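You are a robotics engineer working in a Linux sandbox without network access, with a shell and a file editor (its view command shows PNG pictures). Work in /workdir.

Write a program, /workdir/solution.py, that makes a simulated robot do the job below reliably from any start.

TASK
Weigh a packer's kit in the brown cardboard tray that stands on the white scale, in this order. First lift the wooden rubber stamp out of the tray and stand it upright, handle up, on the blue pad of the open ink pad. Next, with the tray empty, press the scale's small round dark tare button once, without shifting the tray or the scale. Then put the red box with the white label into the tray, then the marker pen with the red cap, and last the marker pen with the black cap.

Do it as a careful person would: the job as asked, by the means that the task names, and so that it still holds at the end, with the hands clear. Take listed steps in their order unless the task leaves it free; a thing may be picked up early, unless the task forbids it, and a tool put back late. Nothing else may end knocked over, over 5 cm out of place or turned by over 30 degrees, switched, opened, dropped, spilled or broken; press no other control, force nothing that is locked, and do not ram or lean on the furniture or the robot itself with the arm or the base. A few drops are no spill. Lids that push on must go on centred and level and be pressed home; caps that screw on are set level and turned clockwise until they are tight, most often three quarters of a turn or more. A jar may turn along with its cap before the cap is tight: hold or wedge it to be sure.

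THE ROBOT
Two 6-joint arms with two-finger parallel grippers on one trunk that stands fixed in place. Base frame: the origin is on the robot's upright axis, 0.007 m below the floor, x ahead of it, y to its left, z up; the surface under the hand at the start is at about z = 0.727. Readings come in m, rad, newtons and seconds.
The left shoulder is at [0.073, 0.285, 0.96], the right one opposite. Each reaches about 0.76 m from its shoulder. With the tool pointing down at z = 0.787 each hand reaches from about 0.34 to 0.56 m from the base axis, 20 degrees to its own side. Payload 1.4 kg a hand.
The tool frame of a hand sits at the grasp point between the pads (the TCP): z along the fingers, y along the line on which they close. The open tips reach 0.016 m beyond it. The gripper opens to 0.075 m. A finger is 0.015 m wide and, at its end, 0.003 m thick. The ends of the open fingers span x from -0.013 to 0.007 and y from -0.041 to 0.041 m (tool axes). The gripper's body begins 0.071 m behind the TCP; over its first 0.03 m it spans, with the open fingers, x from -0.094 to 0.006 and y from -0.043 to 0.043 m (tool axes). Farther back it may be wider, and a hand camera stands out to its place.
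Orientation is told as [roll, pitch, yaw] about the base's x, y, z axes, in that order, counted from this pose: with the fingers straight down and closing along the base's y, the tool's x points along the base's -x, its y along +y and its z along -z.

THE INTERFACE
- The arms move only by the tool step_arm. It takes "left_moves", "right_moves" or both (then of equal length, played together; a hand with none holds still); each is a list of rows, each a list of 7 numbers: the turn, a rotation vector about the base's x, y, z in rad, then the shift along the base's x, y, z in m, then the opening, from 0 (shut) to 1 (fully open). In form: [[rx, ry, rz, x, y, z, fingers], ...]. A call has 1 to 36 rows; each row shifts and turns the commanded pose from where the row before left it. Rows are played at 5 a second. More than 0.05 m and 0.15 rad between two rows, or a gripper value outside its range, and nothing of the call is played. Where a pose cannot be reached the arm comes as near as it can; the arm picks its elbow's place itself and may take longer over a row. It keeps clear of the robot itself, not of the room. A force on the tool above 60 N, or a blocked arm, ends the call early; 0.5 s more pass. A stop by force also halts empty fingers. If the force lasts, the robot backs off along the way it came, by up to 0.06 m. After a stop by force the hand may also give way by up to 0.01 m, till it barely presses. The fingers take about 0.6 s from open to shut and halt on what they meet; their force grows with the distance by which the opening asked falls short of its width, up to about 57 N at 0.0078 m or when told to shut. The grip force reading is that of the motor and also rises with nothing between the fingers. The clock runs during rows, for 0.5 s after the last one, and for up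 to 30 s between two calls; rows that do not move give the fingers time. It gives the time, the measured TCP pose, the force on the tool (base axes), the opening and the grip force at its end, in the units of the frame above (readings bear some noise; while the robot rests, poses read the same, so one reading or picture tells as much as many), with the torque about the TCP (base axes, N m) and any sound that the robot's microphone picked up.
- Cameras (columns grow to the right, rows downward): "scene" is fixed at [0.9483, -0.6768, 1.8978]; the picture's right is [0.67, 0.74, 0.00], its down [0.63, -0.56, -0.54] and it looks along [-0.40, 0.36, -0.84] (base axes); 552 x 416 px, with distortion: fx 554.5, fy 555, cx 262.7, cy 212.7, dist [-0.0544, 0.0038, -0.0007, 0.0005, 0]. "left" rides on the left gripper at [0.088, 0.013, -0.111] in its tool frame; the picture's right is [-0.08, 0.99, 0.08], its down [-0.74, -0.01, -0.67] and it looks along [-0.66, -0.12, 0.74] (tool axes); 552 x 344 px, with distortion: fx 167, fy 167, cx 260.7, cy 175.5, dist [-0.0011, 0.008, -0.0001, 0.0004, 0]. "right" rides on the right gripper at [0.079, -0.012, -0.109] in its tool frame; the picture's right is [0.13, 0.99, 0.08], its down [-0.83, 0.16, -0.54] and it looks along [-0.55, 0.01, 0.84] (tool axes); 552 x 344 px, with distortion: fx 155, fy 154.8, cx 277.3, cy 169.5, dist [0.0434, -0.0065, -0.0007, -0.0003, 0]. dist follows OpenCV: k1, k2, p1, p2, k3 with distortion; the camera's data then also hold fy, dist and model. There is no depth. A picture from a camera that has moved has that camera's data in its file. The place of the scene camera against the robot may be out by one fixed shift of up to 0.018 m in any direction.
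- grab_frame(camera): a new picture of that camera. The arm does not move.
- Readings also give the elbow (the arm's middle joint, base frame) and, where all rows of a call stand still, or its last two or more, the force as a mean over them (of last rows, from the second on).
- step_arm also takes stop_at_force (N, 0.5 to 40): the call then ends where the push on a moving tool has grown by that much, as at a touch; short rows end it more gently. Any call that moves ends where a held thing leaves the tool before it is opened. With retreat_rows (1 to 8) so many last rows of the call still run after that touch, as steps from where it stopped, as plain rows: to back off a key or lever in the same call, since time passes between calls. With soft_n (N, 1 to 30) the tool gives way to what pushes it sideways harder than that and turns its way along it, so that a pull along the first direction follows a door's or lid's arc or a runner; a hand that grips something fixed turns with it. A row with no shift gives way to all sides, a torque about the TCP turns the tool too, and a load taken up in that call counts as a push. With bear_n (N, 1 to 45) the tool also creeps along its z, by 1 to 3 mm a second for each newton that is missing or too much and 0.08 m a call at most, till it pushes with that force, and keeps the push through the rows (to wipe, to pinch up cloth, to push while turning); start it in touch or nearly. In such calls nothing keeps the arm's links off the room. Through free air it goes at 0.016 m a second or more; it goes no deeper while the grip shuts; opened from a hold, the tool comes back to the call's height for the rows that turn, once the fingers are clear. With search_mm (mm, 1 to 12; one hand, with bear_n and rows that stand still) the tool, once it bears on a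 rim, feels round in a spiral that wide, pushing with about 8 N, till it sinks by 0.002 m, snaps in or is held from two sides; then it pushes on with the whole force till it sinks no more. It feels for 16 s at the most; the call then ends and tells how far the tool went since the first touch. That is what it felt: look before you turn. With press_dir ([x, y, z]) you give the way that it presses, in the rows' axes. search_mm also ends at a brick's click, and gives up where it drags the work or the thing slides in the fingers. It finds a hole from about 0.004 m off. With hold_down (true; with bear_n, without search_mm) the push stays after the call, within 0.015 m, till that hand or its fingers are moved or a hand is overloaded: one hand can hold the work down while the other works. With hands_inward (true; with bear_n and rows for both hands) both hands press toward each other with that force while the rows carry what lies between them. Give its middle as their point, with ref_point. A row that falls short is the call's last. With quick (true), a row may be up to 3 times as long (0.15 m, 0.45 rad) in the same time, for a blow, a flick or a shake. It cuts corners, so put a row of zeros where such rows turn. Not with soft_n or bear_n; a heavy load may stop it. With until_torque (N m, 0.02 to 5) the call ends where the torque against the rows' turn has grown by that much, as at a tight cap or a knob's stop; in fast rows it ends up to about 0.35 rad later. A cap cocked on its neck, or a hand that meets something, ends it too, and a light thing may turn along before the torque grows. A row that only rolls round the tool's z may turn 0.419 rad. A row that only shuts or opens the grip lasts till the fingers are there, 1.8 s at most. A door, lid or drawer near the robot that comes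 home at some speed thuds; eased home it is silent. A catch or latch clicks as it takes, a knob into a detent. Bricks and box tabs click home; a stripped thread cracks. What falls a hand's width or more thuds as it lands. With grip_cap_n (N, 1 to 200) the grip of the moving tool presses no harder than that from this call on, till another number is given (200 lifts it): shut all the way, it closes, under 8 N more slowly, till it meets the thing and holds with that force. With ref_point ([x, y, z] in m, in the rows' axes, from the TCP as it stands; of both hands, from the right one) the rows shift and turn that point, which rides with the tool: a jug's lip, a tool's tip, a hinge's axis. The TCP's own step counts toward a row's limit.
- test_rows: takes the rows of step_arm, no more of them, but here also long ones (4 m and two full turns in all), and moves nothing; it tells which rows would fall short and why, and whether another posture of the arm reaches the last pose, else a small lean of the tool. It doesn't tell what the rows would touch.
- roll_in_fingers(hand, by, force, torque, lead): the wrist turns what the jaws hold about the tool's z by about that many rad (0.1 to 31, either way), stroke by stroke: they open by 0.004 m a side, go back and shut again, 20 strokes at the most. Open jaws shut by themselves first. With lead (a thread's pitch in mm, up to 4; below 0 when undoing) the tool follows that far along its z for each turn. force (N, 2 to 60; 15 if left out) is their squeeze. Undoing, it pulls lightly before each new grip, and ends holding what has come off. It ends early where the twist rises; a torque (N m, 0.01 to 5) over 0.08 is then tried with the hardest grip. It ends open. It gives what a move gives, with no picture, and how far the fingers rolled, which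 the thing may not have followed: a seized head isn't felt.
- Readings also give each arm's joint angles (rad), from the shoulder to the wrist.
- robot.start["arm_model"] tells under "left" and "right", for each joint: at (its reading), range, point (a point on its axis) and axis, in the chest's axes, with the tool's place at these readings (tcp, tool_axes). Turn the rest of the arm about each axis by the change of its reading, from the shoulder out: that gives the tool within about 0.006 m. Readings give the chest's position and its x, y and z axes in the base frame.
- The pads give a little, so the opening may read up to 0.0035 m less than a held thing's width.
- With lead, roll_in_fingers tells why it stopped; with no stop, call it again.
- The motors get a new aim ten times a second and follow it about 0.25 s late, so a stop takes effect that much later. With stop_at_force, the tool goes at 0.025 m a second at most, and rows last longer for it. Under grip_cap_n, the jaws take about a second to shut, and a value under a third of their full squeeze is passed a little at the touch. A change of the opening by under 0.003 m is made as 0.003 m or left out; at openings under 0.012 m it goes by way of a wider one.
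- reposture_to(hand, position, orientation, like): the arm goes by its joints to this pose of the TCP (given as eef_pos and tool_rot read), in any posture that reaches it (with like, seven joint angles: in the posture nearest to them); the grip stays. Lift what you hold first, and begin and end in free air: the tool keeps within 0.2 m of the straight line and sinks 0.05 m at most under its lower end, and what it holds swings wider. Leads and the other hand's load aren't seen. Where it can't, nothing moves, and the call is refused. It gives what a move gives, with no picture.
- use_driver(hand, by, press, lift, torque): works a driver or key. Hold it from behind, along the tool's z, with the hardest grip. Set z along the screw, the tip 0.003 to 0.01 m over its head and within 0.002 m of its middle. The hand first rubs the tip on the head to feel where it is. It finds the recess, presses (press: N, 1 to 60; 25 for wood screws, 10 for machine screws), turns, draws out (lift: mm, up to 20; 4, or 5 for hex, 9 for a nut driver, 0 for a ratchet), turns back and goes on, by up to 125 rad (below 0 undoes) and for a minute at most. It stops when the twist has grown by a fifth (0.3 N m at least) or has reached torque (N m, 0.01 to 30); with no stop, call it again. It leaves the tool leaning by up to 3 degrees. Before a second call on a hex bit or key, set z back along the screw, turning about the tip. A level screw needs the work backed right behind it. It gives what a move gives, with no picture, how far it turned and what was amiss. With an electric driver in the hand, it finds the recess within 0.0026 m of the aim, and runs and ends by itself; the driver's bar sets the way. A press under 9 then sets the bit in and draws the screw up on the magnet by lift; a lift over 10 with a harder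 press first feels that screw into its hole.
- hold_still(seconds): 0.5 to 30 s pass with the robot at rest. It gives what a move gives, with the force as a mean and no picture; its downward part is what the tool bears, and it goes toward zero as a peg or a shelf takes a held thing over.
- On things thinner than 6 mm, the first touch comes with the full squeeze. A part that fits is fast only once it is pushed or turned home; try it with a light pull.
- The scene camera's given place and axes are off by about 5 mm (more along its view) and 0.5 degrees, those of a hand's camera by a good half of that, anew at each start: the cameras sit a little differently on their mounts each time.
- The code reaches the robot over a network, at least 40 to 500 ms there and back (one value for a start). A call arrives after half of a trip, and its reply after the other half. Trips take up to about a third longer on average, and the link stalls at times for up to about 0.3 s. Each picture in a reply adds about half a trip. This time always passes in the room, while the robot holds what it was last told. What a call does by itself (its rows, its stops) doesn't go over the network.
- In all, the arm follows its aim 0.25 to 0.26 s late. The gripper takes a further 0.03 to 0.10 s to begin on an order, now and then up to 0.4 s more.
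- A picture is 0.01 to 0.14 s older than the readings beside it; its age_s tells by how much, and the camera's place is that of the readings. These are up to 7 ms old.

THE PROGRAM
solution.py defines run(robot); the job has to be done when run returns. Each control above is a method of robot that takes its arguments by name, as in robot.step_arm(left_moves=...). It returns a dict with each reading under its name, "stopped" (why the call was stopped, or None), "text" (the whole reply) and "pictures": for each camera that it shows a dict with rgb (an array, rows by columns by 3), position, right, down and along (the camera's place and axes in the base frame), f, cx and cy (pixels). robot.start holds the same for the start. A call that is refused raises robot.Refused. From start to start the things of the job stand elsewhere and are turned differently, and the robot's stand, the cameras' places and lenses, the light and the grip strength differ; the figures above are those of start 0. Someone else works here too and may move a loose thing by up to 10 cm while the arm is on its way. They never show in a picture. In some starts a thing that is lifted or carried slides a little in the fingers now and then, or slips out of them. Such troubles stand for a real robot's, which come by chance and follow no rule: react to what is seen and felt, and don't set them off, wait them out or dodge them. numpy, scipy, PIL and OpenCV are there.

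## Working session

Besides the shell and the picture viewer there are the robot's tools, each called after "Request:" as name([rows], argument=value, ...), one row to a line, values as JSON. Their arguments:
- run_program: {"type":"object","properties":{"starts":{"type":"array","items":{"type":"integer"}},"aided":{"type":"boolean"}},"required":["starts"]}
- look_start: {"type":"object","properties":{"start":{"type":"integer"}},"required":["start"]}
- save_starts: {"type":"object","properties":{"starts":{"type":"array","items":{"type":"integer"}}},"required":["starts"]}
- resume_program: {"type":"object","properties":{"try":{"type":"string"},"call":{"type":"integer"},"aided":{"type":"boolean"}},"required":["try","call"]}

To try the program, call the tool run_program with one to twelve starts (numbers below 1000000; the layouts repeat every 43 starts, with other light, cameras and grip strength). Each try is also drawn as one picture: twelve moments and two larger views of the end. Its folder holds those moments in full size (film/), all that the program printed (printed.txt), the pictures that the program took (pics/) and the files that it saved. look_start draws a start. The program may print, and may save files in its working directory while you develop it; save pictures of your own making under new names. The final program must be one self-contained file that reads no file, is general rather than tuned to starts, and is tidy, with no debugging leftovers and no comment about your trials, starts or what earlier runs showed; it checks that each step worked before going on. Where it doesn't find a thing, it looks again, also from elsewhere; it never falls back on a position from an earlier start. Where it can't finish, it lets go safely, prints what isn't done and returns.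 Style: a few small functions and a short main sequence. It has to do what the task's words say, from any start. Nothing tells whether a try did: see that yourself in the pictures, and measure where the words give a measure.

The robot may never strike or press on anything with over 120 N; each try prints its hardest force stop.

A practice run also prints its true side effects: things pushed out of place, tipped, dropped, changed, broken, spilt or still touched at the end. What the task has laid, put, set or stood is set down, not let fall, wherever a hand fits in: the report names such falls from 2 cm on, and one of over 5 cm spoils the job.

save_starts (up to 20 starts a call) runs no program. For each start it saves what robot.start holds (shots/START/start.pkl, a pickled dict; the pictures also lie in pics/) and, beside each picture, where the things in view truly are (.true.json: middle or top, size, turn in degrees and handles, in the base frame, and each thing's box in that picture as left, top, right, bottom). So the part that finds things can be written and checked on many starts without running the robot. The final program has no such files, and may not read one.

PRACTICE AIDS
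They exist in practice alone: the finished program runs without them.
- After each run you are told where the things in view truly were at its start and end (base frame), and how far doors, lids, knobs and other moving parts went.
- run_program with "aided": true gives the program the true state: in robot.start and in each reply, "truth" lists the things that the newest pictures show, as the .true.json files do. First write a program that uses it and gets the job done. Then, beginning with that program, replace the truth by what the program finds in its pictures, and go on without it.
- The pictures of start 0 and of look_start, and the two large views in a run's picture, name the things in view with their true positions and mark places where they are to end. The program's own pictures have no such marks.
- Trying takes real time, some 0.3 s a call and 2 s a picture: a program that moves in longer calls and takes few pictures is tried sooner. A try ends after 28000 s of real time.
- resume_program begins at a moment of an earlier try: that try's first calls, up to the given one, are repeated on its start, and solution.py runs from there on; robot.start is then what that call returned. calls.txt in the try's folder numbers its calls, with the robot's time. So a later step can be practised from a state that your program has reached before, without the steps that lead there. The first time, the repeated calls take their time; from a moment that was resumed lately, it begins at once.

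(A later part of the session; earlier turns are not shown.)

Request:
run_program(starts=[1,4,7,9,11,14,17,18,20,21,22,23])

```text
start 1: the program ran to its end; ended at 322 s after 164 calls; force stops 0; side effects: none; picture: runs/029_start1/film.png
truly, at the start (base frame, m): rubber stamp middle [0.35, 0.04, 0.787], turned 81.0 degrees; ink pad top [0.322, 0.231, 0.74], turned -102.0 degrees; packing scale tare button middle [0.23, 0.004, 0.745], slid to -0.0 (shut 0.0, open 0.002); sealed box of zip bags middle [0.335, -0.133, 0.743], turned 133.0 degrees; packing tray middle [0.35, 0.04, 0.769], turned 81.0 degrees; marker pen middle [0.544, -0.2, 0.735], turned -151.0 degrees; marker pen middle [0.503, 0.216, 0.735], turned -113.0 degrees; ink pad middle [0.357, 0.223, 0.734], turned -102.0 degrees; packing scale middle [0.324, 0.044, 0.735], turned -99.0 degrees
truly, at the end (base frame, m): rubber stamp middle [0.322, 0.229, 0.779], turned 78.0 degrees; ink pad top [0.322, 0.231, 0.74], turned -102.0 degrees; packing scale tare button middle [0.23, 0.004, 0.745], slid to -0.0 (shut 0.0, open 0.002); sealed box of zip bags middle [0.337, 0.043, 0.765], turned 171.0 degrees; packing tray middle [0.352, 0.039, 0.769], turned 81.0 degrees; marker pen middle [0.38, 0.033, 0.756], turned -98.0 degrees; marker pen middle [0.405, 0.029, 0.758], turned -100.0 degrees; ink pad middle [0.357, 0.223, 0.734], turned -102.0 degrees; wooden bench dog middle [0.655, -0.497, 0.749], turned 95.0 degrees
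truly, parts that move: packing scale tare button slides from 0 (shut) to 2 (open) mm: -0 at the start, -0 to 1.4 on the way, -0 at the end
Done.
calls 164 robot time 316.9 cpu 60

start 4: the program ran to its end; ended at 390 s after 177 calls; force stops 0; side effects: none; picture: runs/029_start4/film.png
truly, at the start (base frame, m): rubber stamp middle [0.458, -0.131, 0.773], turned 111.0 degrees; ink pad top [0.295, 0.134, 0.726], turned -119.0 degrees; packing scale tare button middle [0.373, -0.222, 0.731], slid to -0.0 (shut 0.0, open 0.002); sealed box of zip bags middle [0.452, -0.324, 0.73], turned 49.0 degrees; packing tray middle [0.458, -0.131, 0.755], turned 111.0 degrees; marker pen middle [0.624, -0.207, 0.721], turned 42.0 degrees; marker pen middle [0.689, 0.102, 0.721], turned 130.0 degrees; ink pad middle [0.326, 0.117, 0.72], turned -119.0 degrees; packing scale middle [0.433, -0.14, 0.721], turned -69.0 degrees
truly, at the end (base frame, m): rubber stamp middle [0.295, 0.14, 0.765], turned -118.0 degrees; ink pad top [0.295, 0.134, 0.726], turned -119.0 degrees; packing scale tare button middle [0.373, -0.222, 0.731], slid to -0.0 (shut 0.0, open 0.002); sealed box of zip bags middle [0.442, -0.135, 0.752], turned 21.0 degrees; packing tray middle [0.458, -0.129, 0.755], turned 111.0 degrees; marker pen middle [0.504, -0.109, 0.743], turned 111.0 degrees; marker pen middle [0.482, -0.115, 0.744], turned 110.0 degrees; ink pad middle [0.326, 0.117, 0.72], turned -119.0 degrees; packing scale middle [0.433, -0.14, 0.721], turned -69.0 degrees
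truly, parts that move: packing scale tare button slides from 0 (shut) to 2 (open) mm: -0 at the start, -0 to 1.2 on the way, -0 at the end
Done.
calls 177 robot time 385.5 cpu 94

start 7: the program ran to its end; ended at 301 s after 164 calls; force stops 0; side effects: none; picture: runs/029_start7/film.png
truly, at the start (base frame, m): rubber stamp middle [0.373, 0.02, 0.784], turned 84.0 degrees; ink pad top [0.345, 0.181, 0.737], turned -19.0 degrees; packing scale tare button middle [0.256, -0.022, 0.742], slid to -0.0 (shut 0.0, open 0.002); sealed box of zip bags middle [0.392, -0.141, 0.74], turned -111.0 degrees; packing tray middle [0.373, 0.02, 0.766], turned 84.0 degrees; marker pen middle [0.532, -0.284, 0.732], turned -143.0 degrees; marker pen middle [0.551, 0.144, 0.732], turned 87.0 degrees; ink pad middle [0.357, 0.215, 0.731], turned -19.0 degrees; packing scale middle [0.347, 0.023, 0.732], turned -96.0 degrees
truly, at the end (base frame, m): rubber stamp middle [0.346, 0.18, 0.776], turned 162.0 degrees; ink pad top [0.345, 0.181, 0.737], turned -19.0 degrees; packing scale tare button middle [0.256, -0.022, 0.742], slid to -0.0 (shut 0.0, open 0.002); sealed box of zip bags middle [0.356, 0.02, 0.762], turned -6.0 degrees; packing tray middle [0.372, 0.021, 0.766], turned 84.0 degrees; marker pen middle [0.422, 0.015, 0.753], turned -95.0 degrees; marker pen middle [0.4, 0.018, 0.755], turned 83.0 degrees; ink pad middle [0.357, 0.215, 0.731], turned -19.0 degrees; wooden bench dog middle [0.594, -0.552, 0.746], turned 87.0 degrees
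truly, parts that move: packing scale tare button slides from 0 (shut) to 2 (open) mm: -0 at the start, -0 to 0.9 on the way, -0 at the end
Done.
calls 164 robot time 292.0 cpu 66

start 9: the program ran to its end; ended at 330 s after 180 calls; force stops 0; side effects: none; picture: runs/029_start9/film.png
truly, at the start (base frame, m): rubber stamp middle [0.432, -0.22, 0.776], turned 88.0 degrees; ink pad top [0.367, 0.146, 0.729], turned -176.0 degrees; packing scale tare button middle [0.318, -0.27, 0.734], slid to -0.0 (shut 0.0, open 0.002); sealed box of zip bags middle [0.33, -0.404, 0.732], turned 127.0 degrees; packing tray middle [0.432, -0.22, 0.758], turned 88.0 degrees; marker pen middle [0.636, -0.397, 0.724], turned 62.0 degrees; marker pen middle [0.614, -0.105, 0.724], turned 128.0 degrees; packing scale middle [0.406, -0.219, 0.724], turned -92.0 degrees; ink pad middle [0.369, 0.11, 0.723], turned -176.0 degrees
truly, at the end (base frame, m): rubber stamp middle [0.366, 0.152, 0.768], turned -176.0 degrees; ink pad top [0.367, 0.146, 0.729], turned -176.0 degrees; packing scale tare button middle [0.318, -0.27, 0.734], slid to -0.0 (shut 0.0, open 0.002); sealed box of zip bags middle [0.416, -0.22, 0.754], turned 178.0 degrees; packing tray middle [0.432, -0.22, 0.758], turned 88.0 degrees; marker pen middle [0.483, -0.223, 0.745], turned 88.0 degrees; marker pen middle [0.461, -0.221, 0.747], turned 87.0 degrees; packing scale middle [0.406, -0.219, 0.724], turned -92.0 degrees; wooden bench dog middle [0.593, -0.629, 0.738], turned 86.0 degrees; ink pad middle [0.369, 0.11, 0.723], turned -176.0 degrees
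truly, parts that move: packing scale tare button slides from 0 (shut) to 2 (open) mm: -0 at the start, -0 to 1.5 on the way, -0 at the end
While bringing the black pen: the black pen has moved
Done.
calls 180 robot time 325.5 cpu 83

start 11: the program ran to its end; ended at 354 s after 191 calls; force stops 0; side effects: none; picture: runs/029_start11/film.png
truly, at the start (base frame, m): rubber stamp middle [0.411, -0.169, 0.785], turned 80.0 degrees; ink pad top [0.302, 0.173, 0.738], turned -105.0 degrees; packing scale tare button middle [0.291, -0.203, 0.743], slid to -0.0 (shut 0.0, open 0.002); sealed box of zip bags middle [0.246, -0.346, 0.741], turned 86.0 degrees; packing tray middle [0.411, -0.169, 0.767], turned 80.0 degrees; marker pen middle [0.521, -0.423, 0.733], turned 149.0 degrees; marker pen middle [0.515, 0.031, 0.733], turned -2.0 degrees; packing scale middle [0.386, -0.164, 0.733], turned -100.0 degrees; ink pad middle [0.337, 0.164, 0.732], turned -105.0 degrees
truly, at the end (base frame, m): rubber stamp middle [0.301, 0.186, 0.777], turned 74.0 degrees; ink pad top [0.302, 0.173, 0.738], turned -105.0 degrees; packing scale tare button middle [0.291, -0.203, 0.743], slid to -0.0 (shut 0.0, open 0.002); sealed box of zip bags middle [0.396, -0.165, 0.763], turned 170.0 degrees; packing tray middle [0.412, -0.169, 0.767], turned 80.0 degrees; marker pen middle [0.439, -0.174, 0.754], turned -99.0 degrees; marker pen middle [0.46, -0.175, 0.754], turned 81.0 degrees; packing scale middle [0.386, -0.164, 0.733], turned -100.0 degrees; ink pad middle [0.337, 0.164, 0.732], turned -105.0 degrees; wooden bench dog middle [0.552, -0.651, 0.747], turned 85.0 degrees
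truly, parts that move: packing scale tare button slides from 0 (shut) to 2 (open) mm: -0 at the start, -0 to 1.5 on the way, -0 at the end
While bringing the red pen: stopped in row 8 (right hand): the held thing left the tool; the commanded pose is now the measured one
Done.
calls 191 robot time 343.9 cpu 94

start 14: the program ran to its end; ended at 353 s after 229 calls; force stops 0; side effects: none; picture: runs/029_start14/film.png
truly, at the start (base frame, m): rubber stamp middle [0.396, 0.469, 0.778], turned 126.0 degrees; ink pad top [0.174, 0.497, 0.731], turned 134.0 degrees; packing scale tare button middle [0.338, 0.359, 0.736], slid to -0.0 (shut 0.0, open 0.002); sealed box of zip bags middle [0.51, 0.287, 0.735], turned -125.0 degrees; packing tray middle [0.396, 0.469, 0.76], turned 126.0 degrees; marker pen middle [0.591, 0.431, 0.726], turned -18.0 degrees; marker pen middle [0.463, 0.781, 0.726], turned -62.0 degrees; packing scale middle [0.375, 0.454, 0.726], turned -54.0 degrees; ink pad middle [0.148, 0.472, 0.725], turned 134.0 degrees
truly, at the end (base frame, m): rubber stamp middle [0.173, 0.498, 0.77], turned 134.0 degrees; ink pad top [0.174, 0.497, 0.731], turned 134.0 degrees; packing scale tare button middle [0.338, 0.359, 0.736], slid to -0.0 (shut 0.0, open 0.002); sealed box of zip bags middle [0.38, 0.458, 0.757], turned -145.0 degrees; packing tray middle [0.396, 0.469, 0.76], turned 126.0 degrees; marker pen middle [0.438, 0.498, 0.748], turned -53.0 degrees; marker pen middle [0.419, 0.481, 0.747], turned -54.0 degrees; packing scale middle [0.375, 0.454, 0.726], turned -54.0 degrees; ink pad middle [0.148, 0.472, 0.725], turned 134.0 degrees; batch card middle [0.37, 0.785, 0.717], its own corners [[0.297, 0.801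, 0.717], [0.39, 0.714, 0.717], [0.442, 0.77, 0.717], [0.349, 0.856, 0.717]], 100% lying open
truly, parts that move: packing scale tare button slides from 0 (shut) to 2 (open) mm: -0 at the start, -0 to 0.8 on the way, -0 at the end
While bringing the box: the fingers did not get down round the box
While bringing the box: the fingers did not get down round the box
While bringing the box: the fingers did not get down round the box
Done.
calls 229 robot time 348.2 cpu 77

start 17: the program ran to its end; ended at 317 s after 170 calls; force stops 0; side effects: none; picture: runs/029_start17/film.png
truly, at the start (base frame, m): rubber stamp middle [0.401, -0.105, 0.772], turned 102.0 degrees; ink pad top [0.364, 0.161, 0.725], turned -103.0 degrees; packing scale tare button middle [0.303, -0.183, 0.73], slid to -0.0 (shut 0.0, open 0.002); sealed box of zip bags middle [0.378, -0.286, 0.729], turned -85.0 degrees; packing tray middle [0.401, -0.105, 0.754], turned 102.0 degrees; marker pen middle [0.599, -0.392, 0.72], turned 90.0 degrees; marker pen middle [0.576, -0.087, 0.72], turned -64.0 degrees; ink pad middle [0.399, 0.152, 0.719], turned -103.0 degrees; packing scale middle [0.376, -0.111, 0.72], turned -78.0 degrees
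truly, at the end (base frame, m): rubber stamp middle [0.367, 0.155, 0.764], turned 78.0 degrees; ink pad top [0.366, 0.159, 0.725], turned -103.0 degrees; packing scale tare button middle [0.303, -0.183, 0.73], slid to -0.0 (shut 0.0, open 0.002); sealed box of zip bags middle [0.384, -0.109, 0.751], turned 13.0 degrees; packing tray middle [0.401, -0.105, 0.754], turned 102.0 degrees; marker pen middle [0.45, -0.093, 0.741], turned 102.0 degrees; marker pen middle [0.428, -0.101, 0.741], turned -78.0 degrees; wooden bench dog middle [0.546, -0.612, 0.734], turned 86.0 degrees; ink pad middle [0.401, 0.151, 0.719], turned -103.0 degrees; packing scale middle [0.376, -0.111, 0.72], turned -78.0 degrees
truly, parts that move: packing scale tare button slides from 0 (shut) to 2 (open) mm: -0 at the start, -0 to 1.2 on the way, -0 at the end
Done.
calls 170 robot time 311.6 cpu 72

start 18: the program ran to its end; ended at 363 s after 187 calls; force stops 0; side effects: none; picture: runs/029_start18/film.png
truly, at the start (base frame, m): rubber stamp middle [0.394, -0.108, 0.78], turned 90.0 degrees; ink pad top [0.364, 0.131, 0.733], turned -46.0 degrees; packing scale tare button middle [0.282, -0.162, 0.738], slid to -0.0 (shut 0.0, open 0.002); sealed box of zip bags middle [0.302, -0.331, 0.736], turned -91.0 degrees; packing tray middle [0.394, -0.108, 0.762], turned 90.0 degrees; marker pen middle [0.635, -0.332, 0.728], turned -41.0 degrees; marker pen middle [0.591, 0.013, 0.728], turned -38.0 degrees; packing scale middle [0.368, -0.108, 0.728], turned -90.0 degrees; ink pad middle [0.39, 0.156, 0.727], turned -46.0 degrees
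truly, at the end (base frame, m): rubber stamp middle [0.365, 0.134, 0.772], turned 134.0 degrees; ink pad top [0.364, 0.132, 0.733], turned -46.0 degrees; packing scale tare button middle [0.282, -0.162, 0.738], slid to -0.0 (shut 0.0, open 0.002); sealed box of zip bags middle [0.38, -0.107, 0.758], turned 0.0 degrees; packing tray middle [0.396, -0.108, 0.762], turned 90.0 degrees; marker pen middle [0.429, -0.104, 0.749], turned 92.0 degrees; marker pen middle [0.448, -0.107, 0.751], turned -91.0 degrees; ink pad middle [0.39, 0.156, 0.727], turned -46.0 degrees; wooden bench dog middle [0.616, -0.573, 0.742], turned 94.0 degrees; packing scale middle [0.368, -0.108, 0.728], turned -90.0 degrees
truly, parts that move: packing scale tare button slides from 0 (shut) to 2 (open) mm: -0 at the start, -0 to 1.2 on the way, -0 at the end
While bringing the red pen: the red pen has moved
Done.
calls 187 robot time 358.2 cpu 107

start 20: the program ran to its end; ended at 341 s after 162 calls; force stops 0; side effects: none; picture: runs/029_start20/film.png
truly, at the start (base frame, m): rubber stamp middle [0.403, 0.018, 0.783], turned 80.0 degrees; ink pad top [0.392, 0.225, 0.736], turned 104.0 degrees; packing scale tare button middle [0.283, -0.016, 0.741], slid to -0.0 (shut 0.0, open 0.002); sealed box of zip bags middle [0.345, -0.268, 0.74], turned -113.0 degrees; packing tray middle [0.403, 0.018, 0.765], turned 80.0 degrees; marker pen middle [0.572, -0.295, 0.731], turned -147.0 degrees; marker pen middle [0.507, 0.202, 0.731], turned 113.0 degrees; packing scale middle [0.377, 0.023, 0.731], turned -100.0 degrees; ink pad middle [0.357, 0.217, 0.73], turned 104.0 degrees
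truly, at the end (base frame, m): rubber stamp middle [0.391, 0.225, 0.775], turned 104.0 degrees; ink pad top [0.392, 0.225, 0.736], turned 104.0 degrees; packing scale tare button middle [0.283, -0.016, 0.741], slid to -0.0 (shut 0.0, open 0.002); sealed box of zip bags middle [0.385, 0.022, 0.762], turned -11.0 degrees; packing tray middle [0.404, 0.018, 0.765], turned 80.0 degrees; marker pen middle [0.449, 0.013, 0.753], turned -98.0 degrees; marker pen middle [0.428, 0.015, 0.754], turned 78.0 degrees; ink pad middle [0.357, 0.217, 0.73], turned 104.0 degrees; wooden bench dog middle [0.557, -0.619, 0.745], turned 87.0 degrees
truly, parts that move: packing scale tare button slides from 0 (shut) to 2 (open) mm: -0 at the start, -0 to 1.1 on the way, -0 at the end
Done.
calls 162 robot time 331.9 cpu 69

start 21: the program ran to its end; ended at 366 s after 177 calls; force stops 0; side effects: none; picture: runs/029_start21/film.png
truly, at the start (base frame, m): rubber stamp middle [0.441, -0.091, 0.776], turned 81.0 degrees; ink pad top [0.417, 0.105, 0.729], turned -102.0 degrees; packing scale tare button middle [0.322, -0.128, 0.734], slid to -0.0 (shut 0.0, open 0.002); sealed box of zip bags middle [0.294, -0.283, 0.732], turned 84.0 degrees; packing tray middle [0.441, -0.091, 0.758], turned 81.0 degrees; marker pen middle [0.541, -0.39, 0.724], turned 161.0 degrees; marker pen middle [0.577, 0.123, 0.724], turned 111.0 degrees; packing scale middle [0.416, -0.087, 0.724], turned -99.0 degrees; ink pad middle [0.452, 0.098, 0.723], turned -102.0 degrees
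truly, at the end (base frame, m): rubber stamp middle [0.42, 0.109, 0.768], turned 78.0 degrees; ink pad top [0.417, 0.105, 0.729], turned -102.0 degrees; packing scale tare button middle [0.322, -0.128, 0.734], slid to -0.0 (shut 0.0, open 0.002); sealed box of zip bags middle [0.421, -0.089, 0.754], turned 173.0 degrees; packing tray middle [0.437, -0.09, 0.758], turned 82.0 degrees; marker pen middle [0.471, -0.094, 0.744], turned -97.0 degrees; marker pen middle [0.489, -0.101, 0.746], turned 83.0 degrees; wooden bench dog middle [0.61, -0.56, 0.738], turned 88.0 degrees; ink pad middle [0.452, 0.098, 0.723], turned -102.0 degrees
truly, parts that move: packing scale tare button slides from 0 (shut) to 2 (open) mm: -0 at the start, -0 to 1 on the way, -0 at the end
While bringing the red pen: the red pen has moved
Done.
calls 177 robot time 357.7 cpu 113

start 22: the program ran to its end; ended at 304 s after 173 calls; force stops 0; side effects: none; picture: runs/029_start22/film.png
truly, at the start (base frame, m): rubber stamp middle [0.507, -0.024, 0.777], turned 84.0 degrees; ink pad top [0.355, 0.16, 0.73], turned -83.0 degrees; packing scale tare button middle [0.389, -0.066, 0.735], slid to -0.0 (shut 0.0, open 0.002); sealed box of zip bags middle [0.404, -0.183, 0.733], turned 174.0 degrees; packing tray middle [0.507, -0.024, 0.759], turned 84.0 degrees; marker pen middle [0.659, -0.161, 0.725], turned -154.0 degrees; marker pen middle [0.69, 0.109, 0.725], turned 96.0 degrees; ink pad middle [0.39, 0.164, 0.724], turned -83.0 degrees; packing scale middle [0.481, -0.021, 0.725], turned -96.0 degrees
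truly, at the end (base frame, m): rubber stamp middle [0.357, 0.165, 0.769], turned 95.0 degrees; ink pad top [0.355, 0.16, 0.73], turned -83.0 degrees; packing scale tare button middle [0.389, -0.066, 0.735], slid to -0.0 (shut 0.0, open 0.002); sealed box of zip bags middle [0.488, -0.026, 0.755], turned 173.0 degrees; packing tray middle [0.508, -0.029, 0.759], turned 82.0 degrees; marker pen middle [0.54, -0.032, 0.747], turned -97.0 degrees; marker pen middle [0.558, -0.04, 0.746], turned 83.0 degrees; ink pad middle [0.39, 0.164, 0.724], turned -83.0 degrees; wooden bench dog middle [0.62, -0.574, 0.739], turned 93.0 degrees
truly, parts that move: packing scale tare button slides from 0 (shut) to 2 (open) mm: -0 at the start, -0 to 1.2 on the way, -0 at the end
Done.
calls 173 robot time 298.6 cpu 82

start 23: the program ran to its end; ended at 340 s after 177 calls; force stops 0; side effects: none; picture: runs/029_start23/film.png
truly, at the start (base frame, m): rubber stamp middle [0.443, -0.096, 0.786], turned 102.0 degrees; ink pad top [0.341, 0.1, 0.739], turned 141.0 degrees; packing scale tare button middle [0.345, -0.173, 0.744], slid to -0.0 (shut 0.0, open 0.002); sealed box of zip bags middle [0.324, -0.32, 0.742], turned -108.0 degrees; packing tray middle [0.443, -0.096, 0.768], turned 102.0 degrees; marker pen middle [0.601, -0.31, 0.734], turned -128.0 degrees; marker pen middle [0.559, 0.133, 0.734], turned 1.0 degrees; ink pad middle [0.319, 0.073, 0.733], turned 141.0 degrees; packing scale middle [0.417, -0.101, 0.734], turned -78.0 degrees
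truly, at the end (base frame, m): rubber stamp middle [0.342, 0.103, 0.778], turned 140.0 degrees; ink pad top [0.341, 0.1, 0.739], turned 141.0 degrees; packing scale tare button middle [0.345, -0.173, 0.744], slid to -0.0 (shut 0.0, open 0.002); sealed box of zip bags middle [0.456, -0.094, 0.764], turned -168.0 degrees; packing tray middle [0.442, -0.098, 0.768], turned 102.0 degrees; marker pen middle [0.402, -0.106, 0.756], turned -77.0 degrees; marker pen middle [0.403, -0.11, 0.772], turned -77.0 degrees; wooden bench dog middle [0.676, -0.495, 0.748], turned 97.0 degrees; ink pad middle [0.319, 0.073, 0.733], turned 141.0 degrees; packing scale middle [0.417, -0.101, 0.734], turned -78.0 degrees
truly, parts that move: packing scale tare button slides from 0 (shut) to 2 (open) mm: -0 at the start, -0 to 1.3 on the way, -0 at the end
While bringing the black pen: the black pen has moved
Done.
calls 177 robot time 332.2 cpu 86
```

```bash
cd /workdir; ls; wc -l src/*.py; cat dev/build.sh; cat src/a_geometry.py src/b_shapes.py src/c_view.py
```

```text
dev
looks
pics
runs
shots
solution.py
src
start0
view
   59 src/a_geometry.py
  116 src/b_shapes.py
  133 src/c_view.py
  111 src/d_find.py
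   45 src/e_kin.py
  119 src/f_hand.py
  191 src/g_bench.py
  174 src/h_plan.py
  262 src/i_job.py
 1210 total
#!/bin/bash
cd /workdir; if [ "$1" = final ]; then cat src/*.py > solution.py; else cat src/*.py dev/tail.py > solution.py; fi; python -m pyflakes solution.py 2>/dev/null; python -c "import solution"; rm -rf __pycache__
"""Weigh a packer's kit: stamp onto the ink pad, tare, then box and pens into the tray."""
from contextlib import suppress
from functools import lru_cache
from itertools import product

import cv2
import numpy as np
from scipy.ndimage import gaussian_filter1d
from scipy.spatial import ConvexHull
from scipy.spatial.transform import Rotation

# ---------------------------------------------------------------- poses (4 x 4, metres)

UP = np.array([0.0, 0.0, 1.0])
FINGERS_DOWN = np.diag([-1.0, 1.0, -1.0, 1.0])


def pose_of(position=(0, 0, 0), axes=np.eye(3)):
    pose = np.eye(4)
    pose[:3, :3], pose[:3, 3] = axes, position
    return pose


def shift(x=0.0, y=0.0, z=0.0):
    return pose_of((x, y, z))


def turn(axes, degrees):
    return pose_of(axes=Rotation.from_euler(axes, degrees, degrees=True).as_matrix())


def inverse(pose):
    return np.linalg.inv(pose)


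def carried(pose, points):
    return np.asarray(points) @ pose[:3, :3].T + pose[:3, 3]


def unit(vectors):
    return vectors / (np.linalg.norm(vectors, axis=-1, keepdims=True) + 1e-12)


def twist_between(start, end):
    """Rotation vector and shift, in base axes, that lead from one pose to the other."""
    spin = Rotation.from_matrix(end[:3, :3] @ start[:3, :3].T).as_rotvec()
    return np.concatenate([spin, end[:3, 3] - start[:3, 3]])


def is_near(pose, other, distance, degrees):
    angle, length = np.linalg.norm(twist_between(pose, other).reshape(2, 3), axis=1)
    return length < distance and angle < np.radians(degrees)


def twisted(poses, twist):
    moved = np.array(poses)
    moved[..., :3, :3] = Rotation.from_rotvec(twist[:3]).as_matrix() @ moved[..., :3, :3]
    moved[..., :3, 3] += twist[3:]
    return moved

# ---------------------------------------------------------------- what the things look like

# Colours as multiples of the table's red, green and blue.
COLOURS = {"table": (1.0, 1.0, 1.0), "white": (1.35, 1.38, 1.26), "dark": (0.35, 0.35, 0.35),
           "red": (1.1, 0.42, 0.43), "blue": (0.35, 0.5, 0.82), "brown": (0.65, 0.5, 0.32),
           "wood": (0.9, 0.7, 0.42), "shaded wood": (0.45, 0.32, 0.19)}
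COLOUR_NAMES = list(COLOURS)
PALETTE = np.array(list(COLOURS.values()))


class Part:
    """A convex piece of one colour, given by its corner points in millimetres."""

    def __init__(self, colour, points, trust=1.0):
        hull = ConvexHull(np.asarray(points, float) / 1000)
        self.colour, self.trust = COLOUR_NAMES.index(colour), trust
        self.points = hull.points[hull.vertices]
        self.planes = np.unique(hull.equations.round(7), axis=0)
        self.facets = hull.points[hull.simplices]


def block(xs, ys, zs):
    return list(product(xs, ys, zs))


def lathe(profile, x=0, y=0, sides=16):
    """Points of an upright round body from its (height, radius) pairs."""
    angles = np.arange(sides) * 2 * np.pi / sides
    return np.array([(x + r * np.cos(a), y + r * np.sin(a), z) for z, r in profile for a in angles])


def pen_parts(colour):
    """A marker along x: its plug, barrel, cap and the cap's clip."""
    pieces = [(colour, [(-67.5, 8), (-60, 8)], 1.0), ("white", [(-60, 8.5), (18, 8.5)], 0.5),
              (colour, [(18, 9.25), (63, 9.3), (67.3, 7)], 0.7)]
    return [*(Part(shade, lathe(profile)[:, [2, 0, 1]], trust) for shade, profile, trust in pieces),
            Part(colour, block((22, 62), (-10.5, -8), (-3, 0)), 0.15)]


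def finger_parts(side):
    """One finger in tool axes, with its gripping face at y = 0."""
    sections = [(12.8, -4.5, -0.6, 2.0), (-13.3, -27, 0.1, 6.4), (-50, -59, 2.5, 21.5), (-68, -90, 2, 26)]
    rings = [block((back, 8), (side * inner, side * outer), (z,)) for z, back, inner, outer in sections]
    return [Part("dark", a + b, trust) for a, b, trust in zip(rings, rings[1:], (1, 1, 0))]


SHAPES = {
    "scale": [Part("white", np.vstack([lathe([(-6, 20), (0, 20)], x, y, 24)
                                       for x in (-65, 65) for y in (-64, 116)]), 0.4),
              Part("dark", lathe([(0, 9), (1.5, 9)], -56, 112))],
    "tray": [Part("brown", block(xs, ys, zs)) for xs, ys, zs in [
        ((-75, 75), (-65, 65), (0, 3)),
        ((-75, -72), (-65, 65), (0, 50)), ((72, 75), (-65, 65), (0, 50)),
        ((-75, 75), (-65, -62), (0, 50)), ((-75, 75), (62, 65), (0, 50))]],
    "stamp": [Part("shaded wood", block((-29, 29), (-13, 13), (-39, -36)), 0),
              Part("shaded wood", block((-30.5, 30.5), (-14.5, 14.5), (-36, -23.1)), 0.15),
              Part("wood", block((-30.5, 30.5), (-14.5, 14.5), (-23.2, -23)), 0.5),
              Part("shaded wood", lathe([(-23, 7.5), (10, 9)]), 0.1),
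              Part("wood", lathe([(23 + 16.3 * np.sin(a), 16.3 * np.cos(a)) for a in np.linspace(-1.1, 1.4, 7)]), 0.3)],
    "ink pad": [Part("dark", block((-55, 55), (-36, 36), (-14, -0.2)), 0.3),
                Part("dark", block((-55, 55), (36, 108.5), (-14, -7)), 0.3),
                Part("blue", block((-50.3, 50.3), (-31.4, 31.4), (-1, 0)))],
    "box": [Part("red", block((-35, 35), (-60, 60), (-17.5, 16.9))),
            Part("white", block((-35, 35), (-60, 14.7), (16.8, 17)))],
    "red pen": pen_parts("red"),
    "black pen": pen_parts("dark"),
    "finger +": finger_parts(1),
    "finger -": finger_parts(-1),
    "palm": [Part("dark", block((-94, 8), (-50, 50), (-150, -60)), 0)],
    "trunk": [Part("dark", block((-100, 160), (-440, 440), (-400, -75)), 0)],
    "table": [Part("table", block((-2000, 2000), (-2000, 2000), (-500, 0)), 0)],
}

TO_CARRY = ("stamp", "box", "red pen", "black pen")


def without(things, name):
    return {other: pose for other, pose in things.items() if other != name}


@lru_cache
def skin(name):
    """Points spread over a thing's edges and faces."""
    facets = np.vstack([part.facets for part in SHAPES[name]])
    points = np.linspace(facets, np.roll(facets, 1, 1), 30).reshape(-1, 3)
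    return points[np.unique((points / 0.006).round(), axis=0, return_index=True)[1]]


def core(name, pose):
    """Some hundred points well inside a thing's outline."""
    return carried(pose, 0.6 * skin(name)[::len(skin(name)) // 150 + 1])


def hand_skin(gap):
    """Points along the edges of the fingers, the gripper's body and the hand camera, in tool axes."""
    wide = max(500 * gap + 28, 50)
    corners = [[(x, y * wide, -62) for x, y in ((10, -1), (10, 1), (-110, 1), (-110, -1), (10, -1), (-110, 1))],
               [(60, -40, -110), (104, -40, -86), (104, 40, -86), (60, 40, -110)],
               [(104, -40, -86), (108, -40, -125), (108, 40, -125), (104, 40, -86)]]
    for side, share in product((1, -1), np.linspace(0, 1, 4)):
        corners.append([(8 - share * broad, side * (500 * gap + thick), z)
                        for z, broad, thick in ((16, 15, 3.5), (-13, 43, 8), (-50, 76, 23), (-62, 103, 27))])
    return np.vstack([np.linspace(a, b, int(np.linalg.norm(np.subtract(a, b)) / 4) + 2)
                      for line in corners for a, b in zip(line, line[1:])]) / 1000


def clearance(points, things):
    """The least distance from the points to the things, up to 5 cm; below zero where they overlap."""
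    least = 0.05
    for name, pose in things.items():
        local = carried(inverse(pose), points)
        for part in SHAPES[name]:
            near = local[np.maximum(part.points.min(0) - local, local - part.points.max(0)).max(1) < least]
            least = (near @ part.planes[:, :3].T + part.planes[:, 3]).max(1).min(initial=least)
    return least

# ---------------------------------------------------------------- seeing


def first_hits(eye, directions, things):
    """Distance and colour of the nearest of the things along each ray."""
    depth, colour = np.full(len(directions), np.inf), np.zeros(len(directions), int)
    for name, pose in things.items():
        origin, local = carried(inverse(pose), eye), directions @ pose[:3, :3]
        for part in SHAPES[name]:
            middle = part.points.mean(0)
            radius = np.linalg.norm(part.points - middle, axis=1).max()
            near = np.flatnonzero(local @ (middle - origin) >=
                                  np.sqrt(max(np.sum((middle - origin) ** 2) - radius ** 2, 0)))
            slope = local[near] @ part.planes[:, :3].T + 1e-12
            reach = -(part.planes[:, :3] @ origin + part.planes[:, 3]) / slope
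            enter = np.where(slope < 0, reach, 0).max(1)
            hit = (enter < np.where(slope > 0, reach, np.inf).min(1)) & (enter < depth[near])
            depth[near[hit]], colour[near[hit]] = enter[hit], part.colour
    return depth, colour


class View:
    """A picture with its lens; its pose is the camera's, and is improved by fitting."""

    def __init__(self, picture):
        axes = np.column_stack([picture["right"], picture["down"], picture["along"]])
        self.pose = pose_of(picture["position"], Rotation.from_matrix(axes).as_matrix())
        self.focal = np.array([picture["f"], picture.get("fy", picture["f"])])
        self.centre = np.array([picture["cx"], picture["cy"]])
        k1, k2, p1, p2, k3 = picture.get("dist", np.zeros(5))
        self.radial, self.tangential = np.poly1d([k3, k2, k1, 1]), np.array([p2, p1])
        radii = np.linspace(0, 2.3, 100)
        self.widest = radii[np.argmax(radii * self.radial(radii ** 2))]  # beyond it the lens model folds back
        self.image = np.asarray(picture["rgb"], np.float32)

    @property
    def eye(self):
        return self.pose[:3, 3]

    def project(self, points):
        local = carried(inverse(self.pose), points)
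        flat = local[..., :2] / np.maximum(local[..., 2:], 1e-4)
        square = np.minimum(np.sum(flat ** 2, -1, keepdims=True), self.widest ** 2)
        scale = self.radial(square) + np.clip(2 * flat @ self.tangential, -0.1, 0.1)[..., None]
        return (flat * scale + self.tangential * square) * self.focal + self.centre

    def shows(self, pixels):
        return ((pixels > 2) & (pixels < np.array(self.image.shape[1::-1]) - 3)).all(-1)

    def colours(self, pixels):
        return cv2.remap(self.image, pixels.astype(np.float32), None, cv2.INTER_LINEAR,
                         borderMode=cv2.BORDER_REPLICATE)

    def balance(self, middle, things):
        """Scale the colours so that the bare table round a point reads (1, 1, 1)."""
        points = level_grid(middle, 0.3, 0.01).reshape(-1, 3)
        pixels = self.project(points)
        bare = self.shows(pixels) & np.isinf(first_hits(self.eye, unit(points - self.eye), things)[0])
        samples = self.colours(pixels[None, bare])[0] if bare.sum() > 50 else self.image.reshape(-1, 3)
        light = samples.sum(1)
        self.image = self.image / np.median(samples[light >= 0.55 * np.percentile(light, 80)], axis=0)


def level_grid(middle, reach, cell):
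    steps = np.arange(-round(reach / cell), round(reach / cell) + 1) * cell
    x, y = np.meshgrid(steps, steps)
    return middle + np.dstack([x, y, 0 * x])


def part_outline(view, corners):
    """Points spread along a convex part's silhouette, with the outward direction at each."""
    local = carried(inverse(view.pose), corners)
    flat = (local[:, :2] / np.maximum(local[:, 2:], 0.005) * view.focal).astype(np.float32)
    ring = cv2.convexHull(flat, returnPoints=False)[:, 0]
    ring = np.append(ring, ring[0])
    travelled = np.append(0, np.cumsum(np.linalg.norm(np.diff(flat[ring], axis=0), axis=1).clip(0, 300)))
    marks = np.arange(1, travelled[-1], 2.5)
    edge = np.searchsorted(travelled, marks) - 1
    start, along = corners[ring[edge]], np.diff(corners[ring], axis=0)[edge]
    points = start + along * ((marks - travelled[edge]) / np.diff(travelled)[edge])[:, None]
    outward = unit(np.cross(along, points - view.eye))
    return points, outward * np.sign(np.sum(outward * (points - corners.mean(0)), 1))[:, None]


def visible_edges(view, name, things):
    """A thing's unhidden colour borders: points, outward directions, inner and outer colours, trust."""
    outlines = [part_outline(view, carried(things[name], part.points)) for part in SHAPES[name]]
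    points, outward = (np.vstack(column) for column in zip(*outlines))
    trust = np.repeat([part.trust for part in SHAPES[name]], [len(p) for p, _ in outlines])
    distance = np.linalg.norm(points - view.eye, axis=1)
    pixel = outward * distance[:, None] / view.focal[0]
    probes = np.vstack([points + step * pixel for step in (-2, -0.3, 0.3, 2)])
    depth, colour = (a.reshape(4, -1) for a in first_hits(view.eye, unit(probes - view.eye), things))
    keep = ((colour[0] == colour[1]) & (colour[1] != colour[2]) & (colour[2] == colour[3])
            & (depth[2] > distance - 0.004) & (trust > 0) & view.shows(view.project(points)))
    return points[keep], outward[keep], PALETTE[colour[1, keep]], PALETTE[colour[2, keep]], trust[keep]


def hue(colours):
    """How much redder than green, and how much greener than blue, balanced colours are."""
    tint = -np.diff(np.log(colours + 0.02), axis=-1)
    return tint / np.maximum(np.linalg.norm(tint, axis=-1, keepdims=True) / 0.7, 1)


def edge_misses(view, name, things, reach):
    """How many pixels outward each border is really seen, and pixels per metre of its motion."""
    points, outward, inner, outer, trust = visible_edges(view, name, things)
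    if not len(points):
        return points, outward, trust, trust
    pixels = view.project(points)
    along = unit(view.project(points + 1e-4 * unit(np.cross(outward, points - view.eye))) - pixels)
    moved = (view.project(points + 1e-4 * outward) - pixels) / 1e-4
    across = moved - along * np.sum(moved * along, 1, keepdims=True)
    steps = np.arange(-reach - 3, reach + 3.1, 0.5)
    profile = view.colours(pixels[:, None] + steps[:, None] * unit(across)[:, None])
    contrast = inner - outer
    key = contrast - 0.85 * contrast.mean(1, keepdims=True)  # shade changes brightness, not hue
    level = np.einsum("nsc,nc->ns", profile, key / np.sum(key * contrast, 1, keepdims=True))
    fall = -gaussian_filter1d(level, 1.5, order=1, mode="nearest")
    wrong_hue = sum(np.sum((np.roll(hue(profile), side, 1) - hue(colour)[:, None]) ** 2, -1)
                    for side, colour in ((4, inner), (-4, outer)))
    likely = np.minimum(1.5 * np.exp(-wrong_hue / 0.15), 1)
    rows = np.arange(len(points))
    best = np.argmax((np.tanh(fall / 0.2) * likely * np.exp(-0.5 * (steps / reach) ** 2))[:, 4:-4], 1) + 4
    for _ in range(2):
        best += np.argmax([fall[rows, best + k] for k in (-1, 0, 1)], 0) - 1
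    before, peak, after = (fall[rows, best + k] for k in (-1, 0, 1))
    miss = steps[best] + np.clip(0.25 * (after - before) / (2 * peak - before - after + 1e-9), -0.5, 0.5)
    light = np.clip(profile[rows, best].sum(1) / (inner + outer).sum(1) * 2.5, 0.4, 1)
    sharp = np.clip(peak / (0.06 * light) - 0.2, 0, 1) * (peak >= np.maximum(before, after))
    weight = trust * likely[rows, best] * sharp
    return points, outward * np.linalg.norm(across, axis=1, keepdims=True), miss, weight
```

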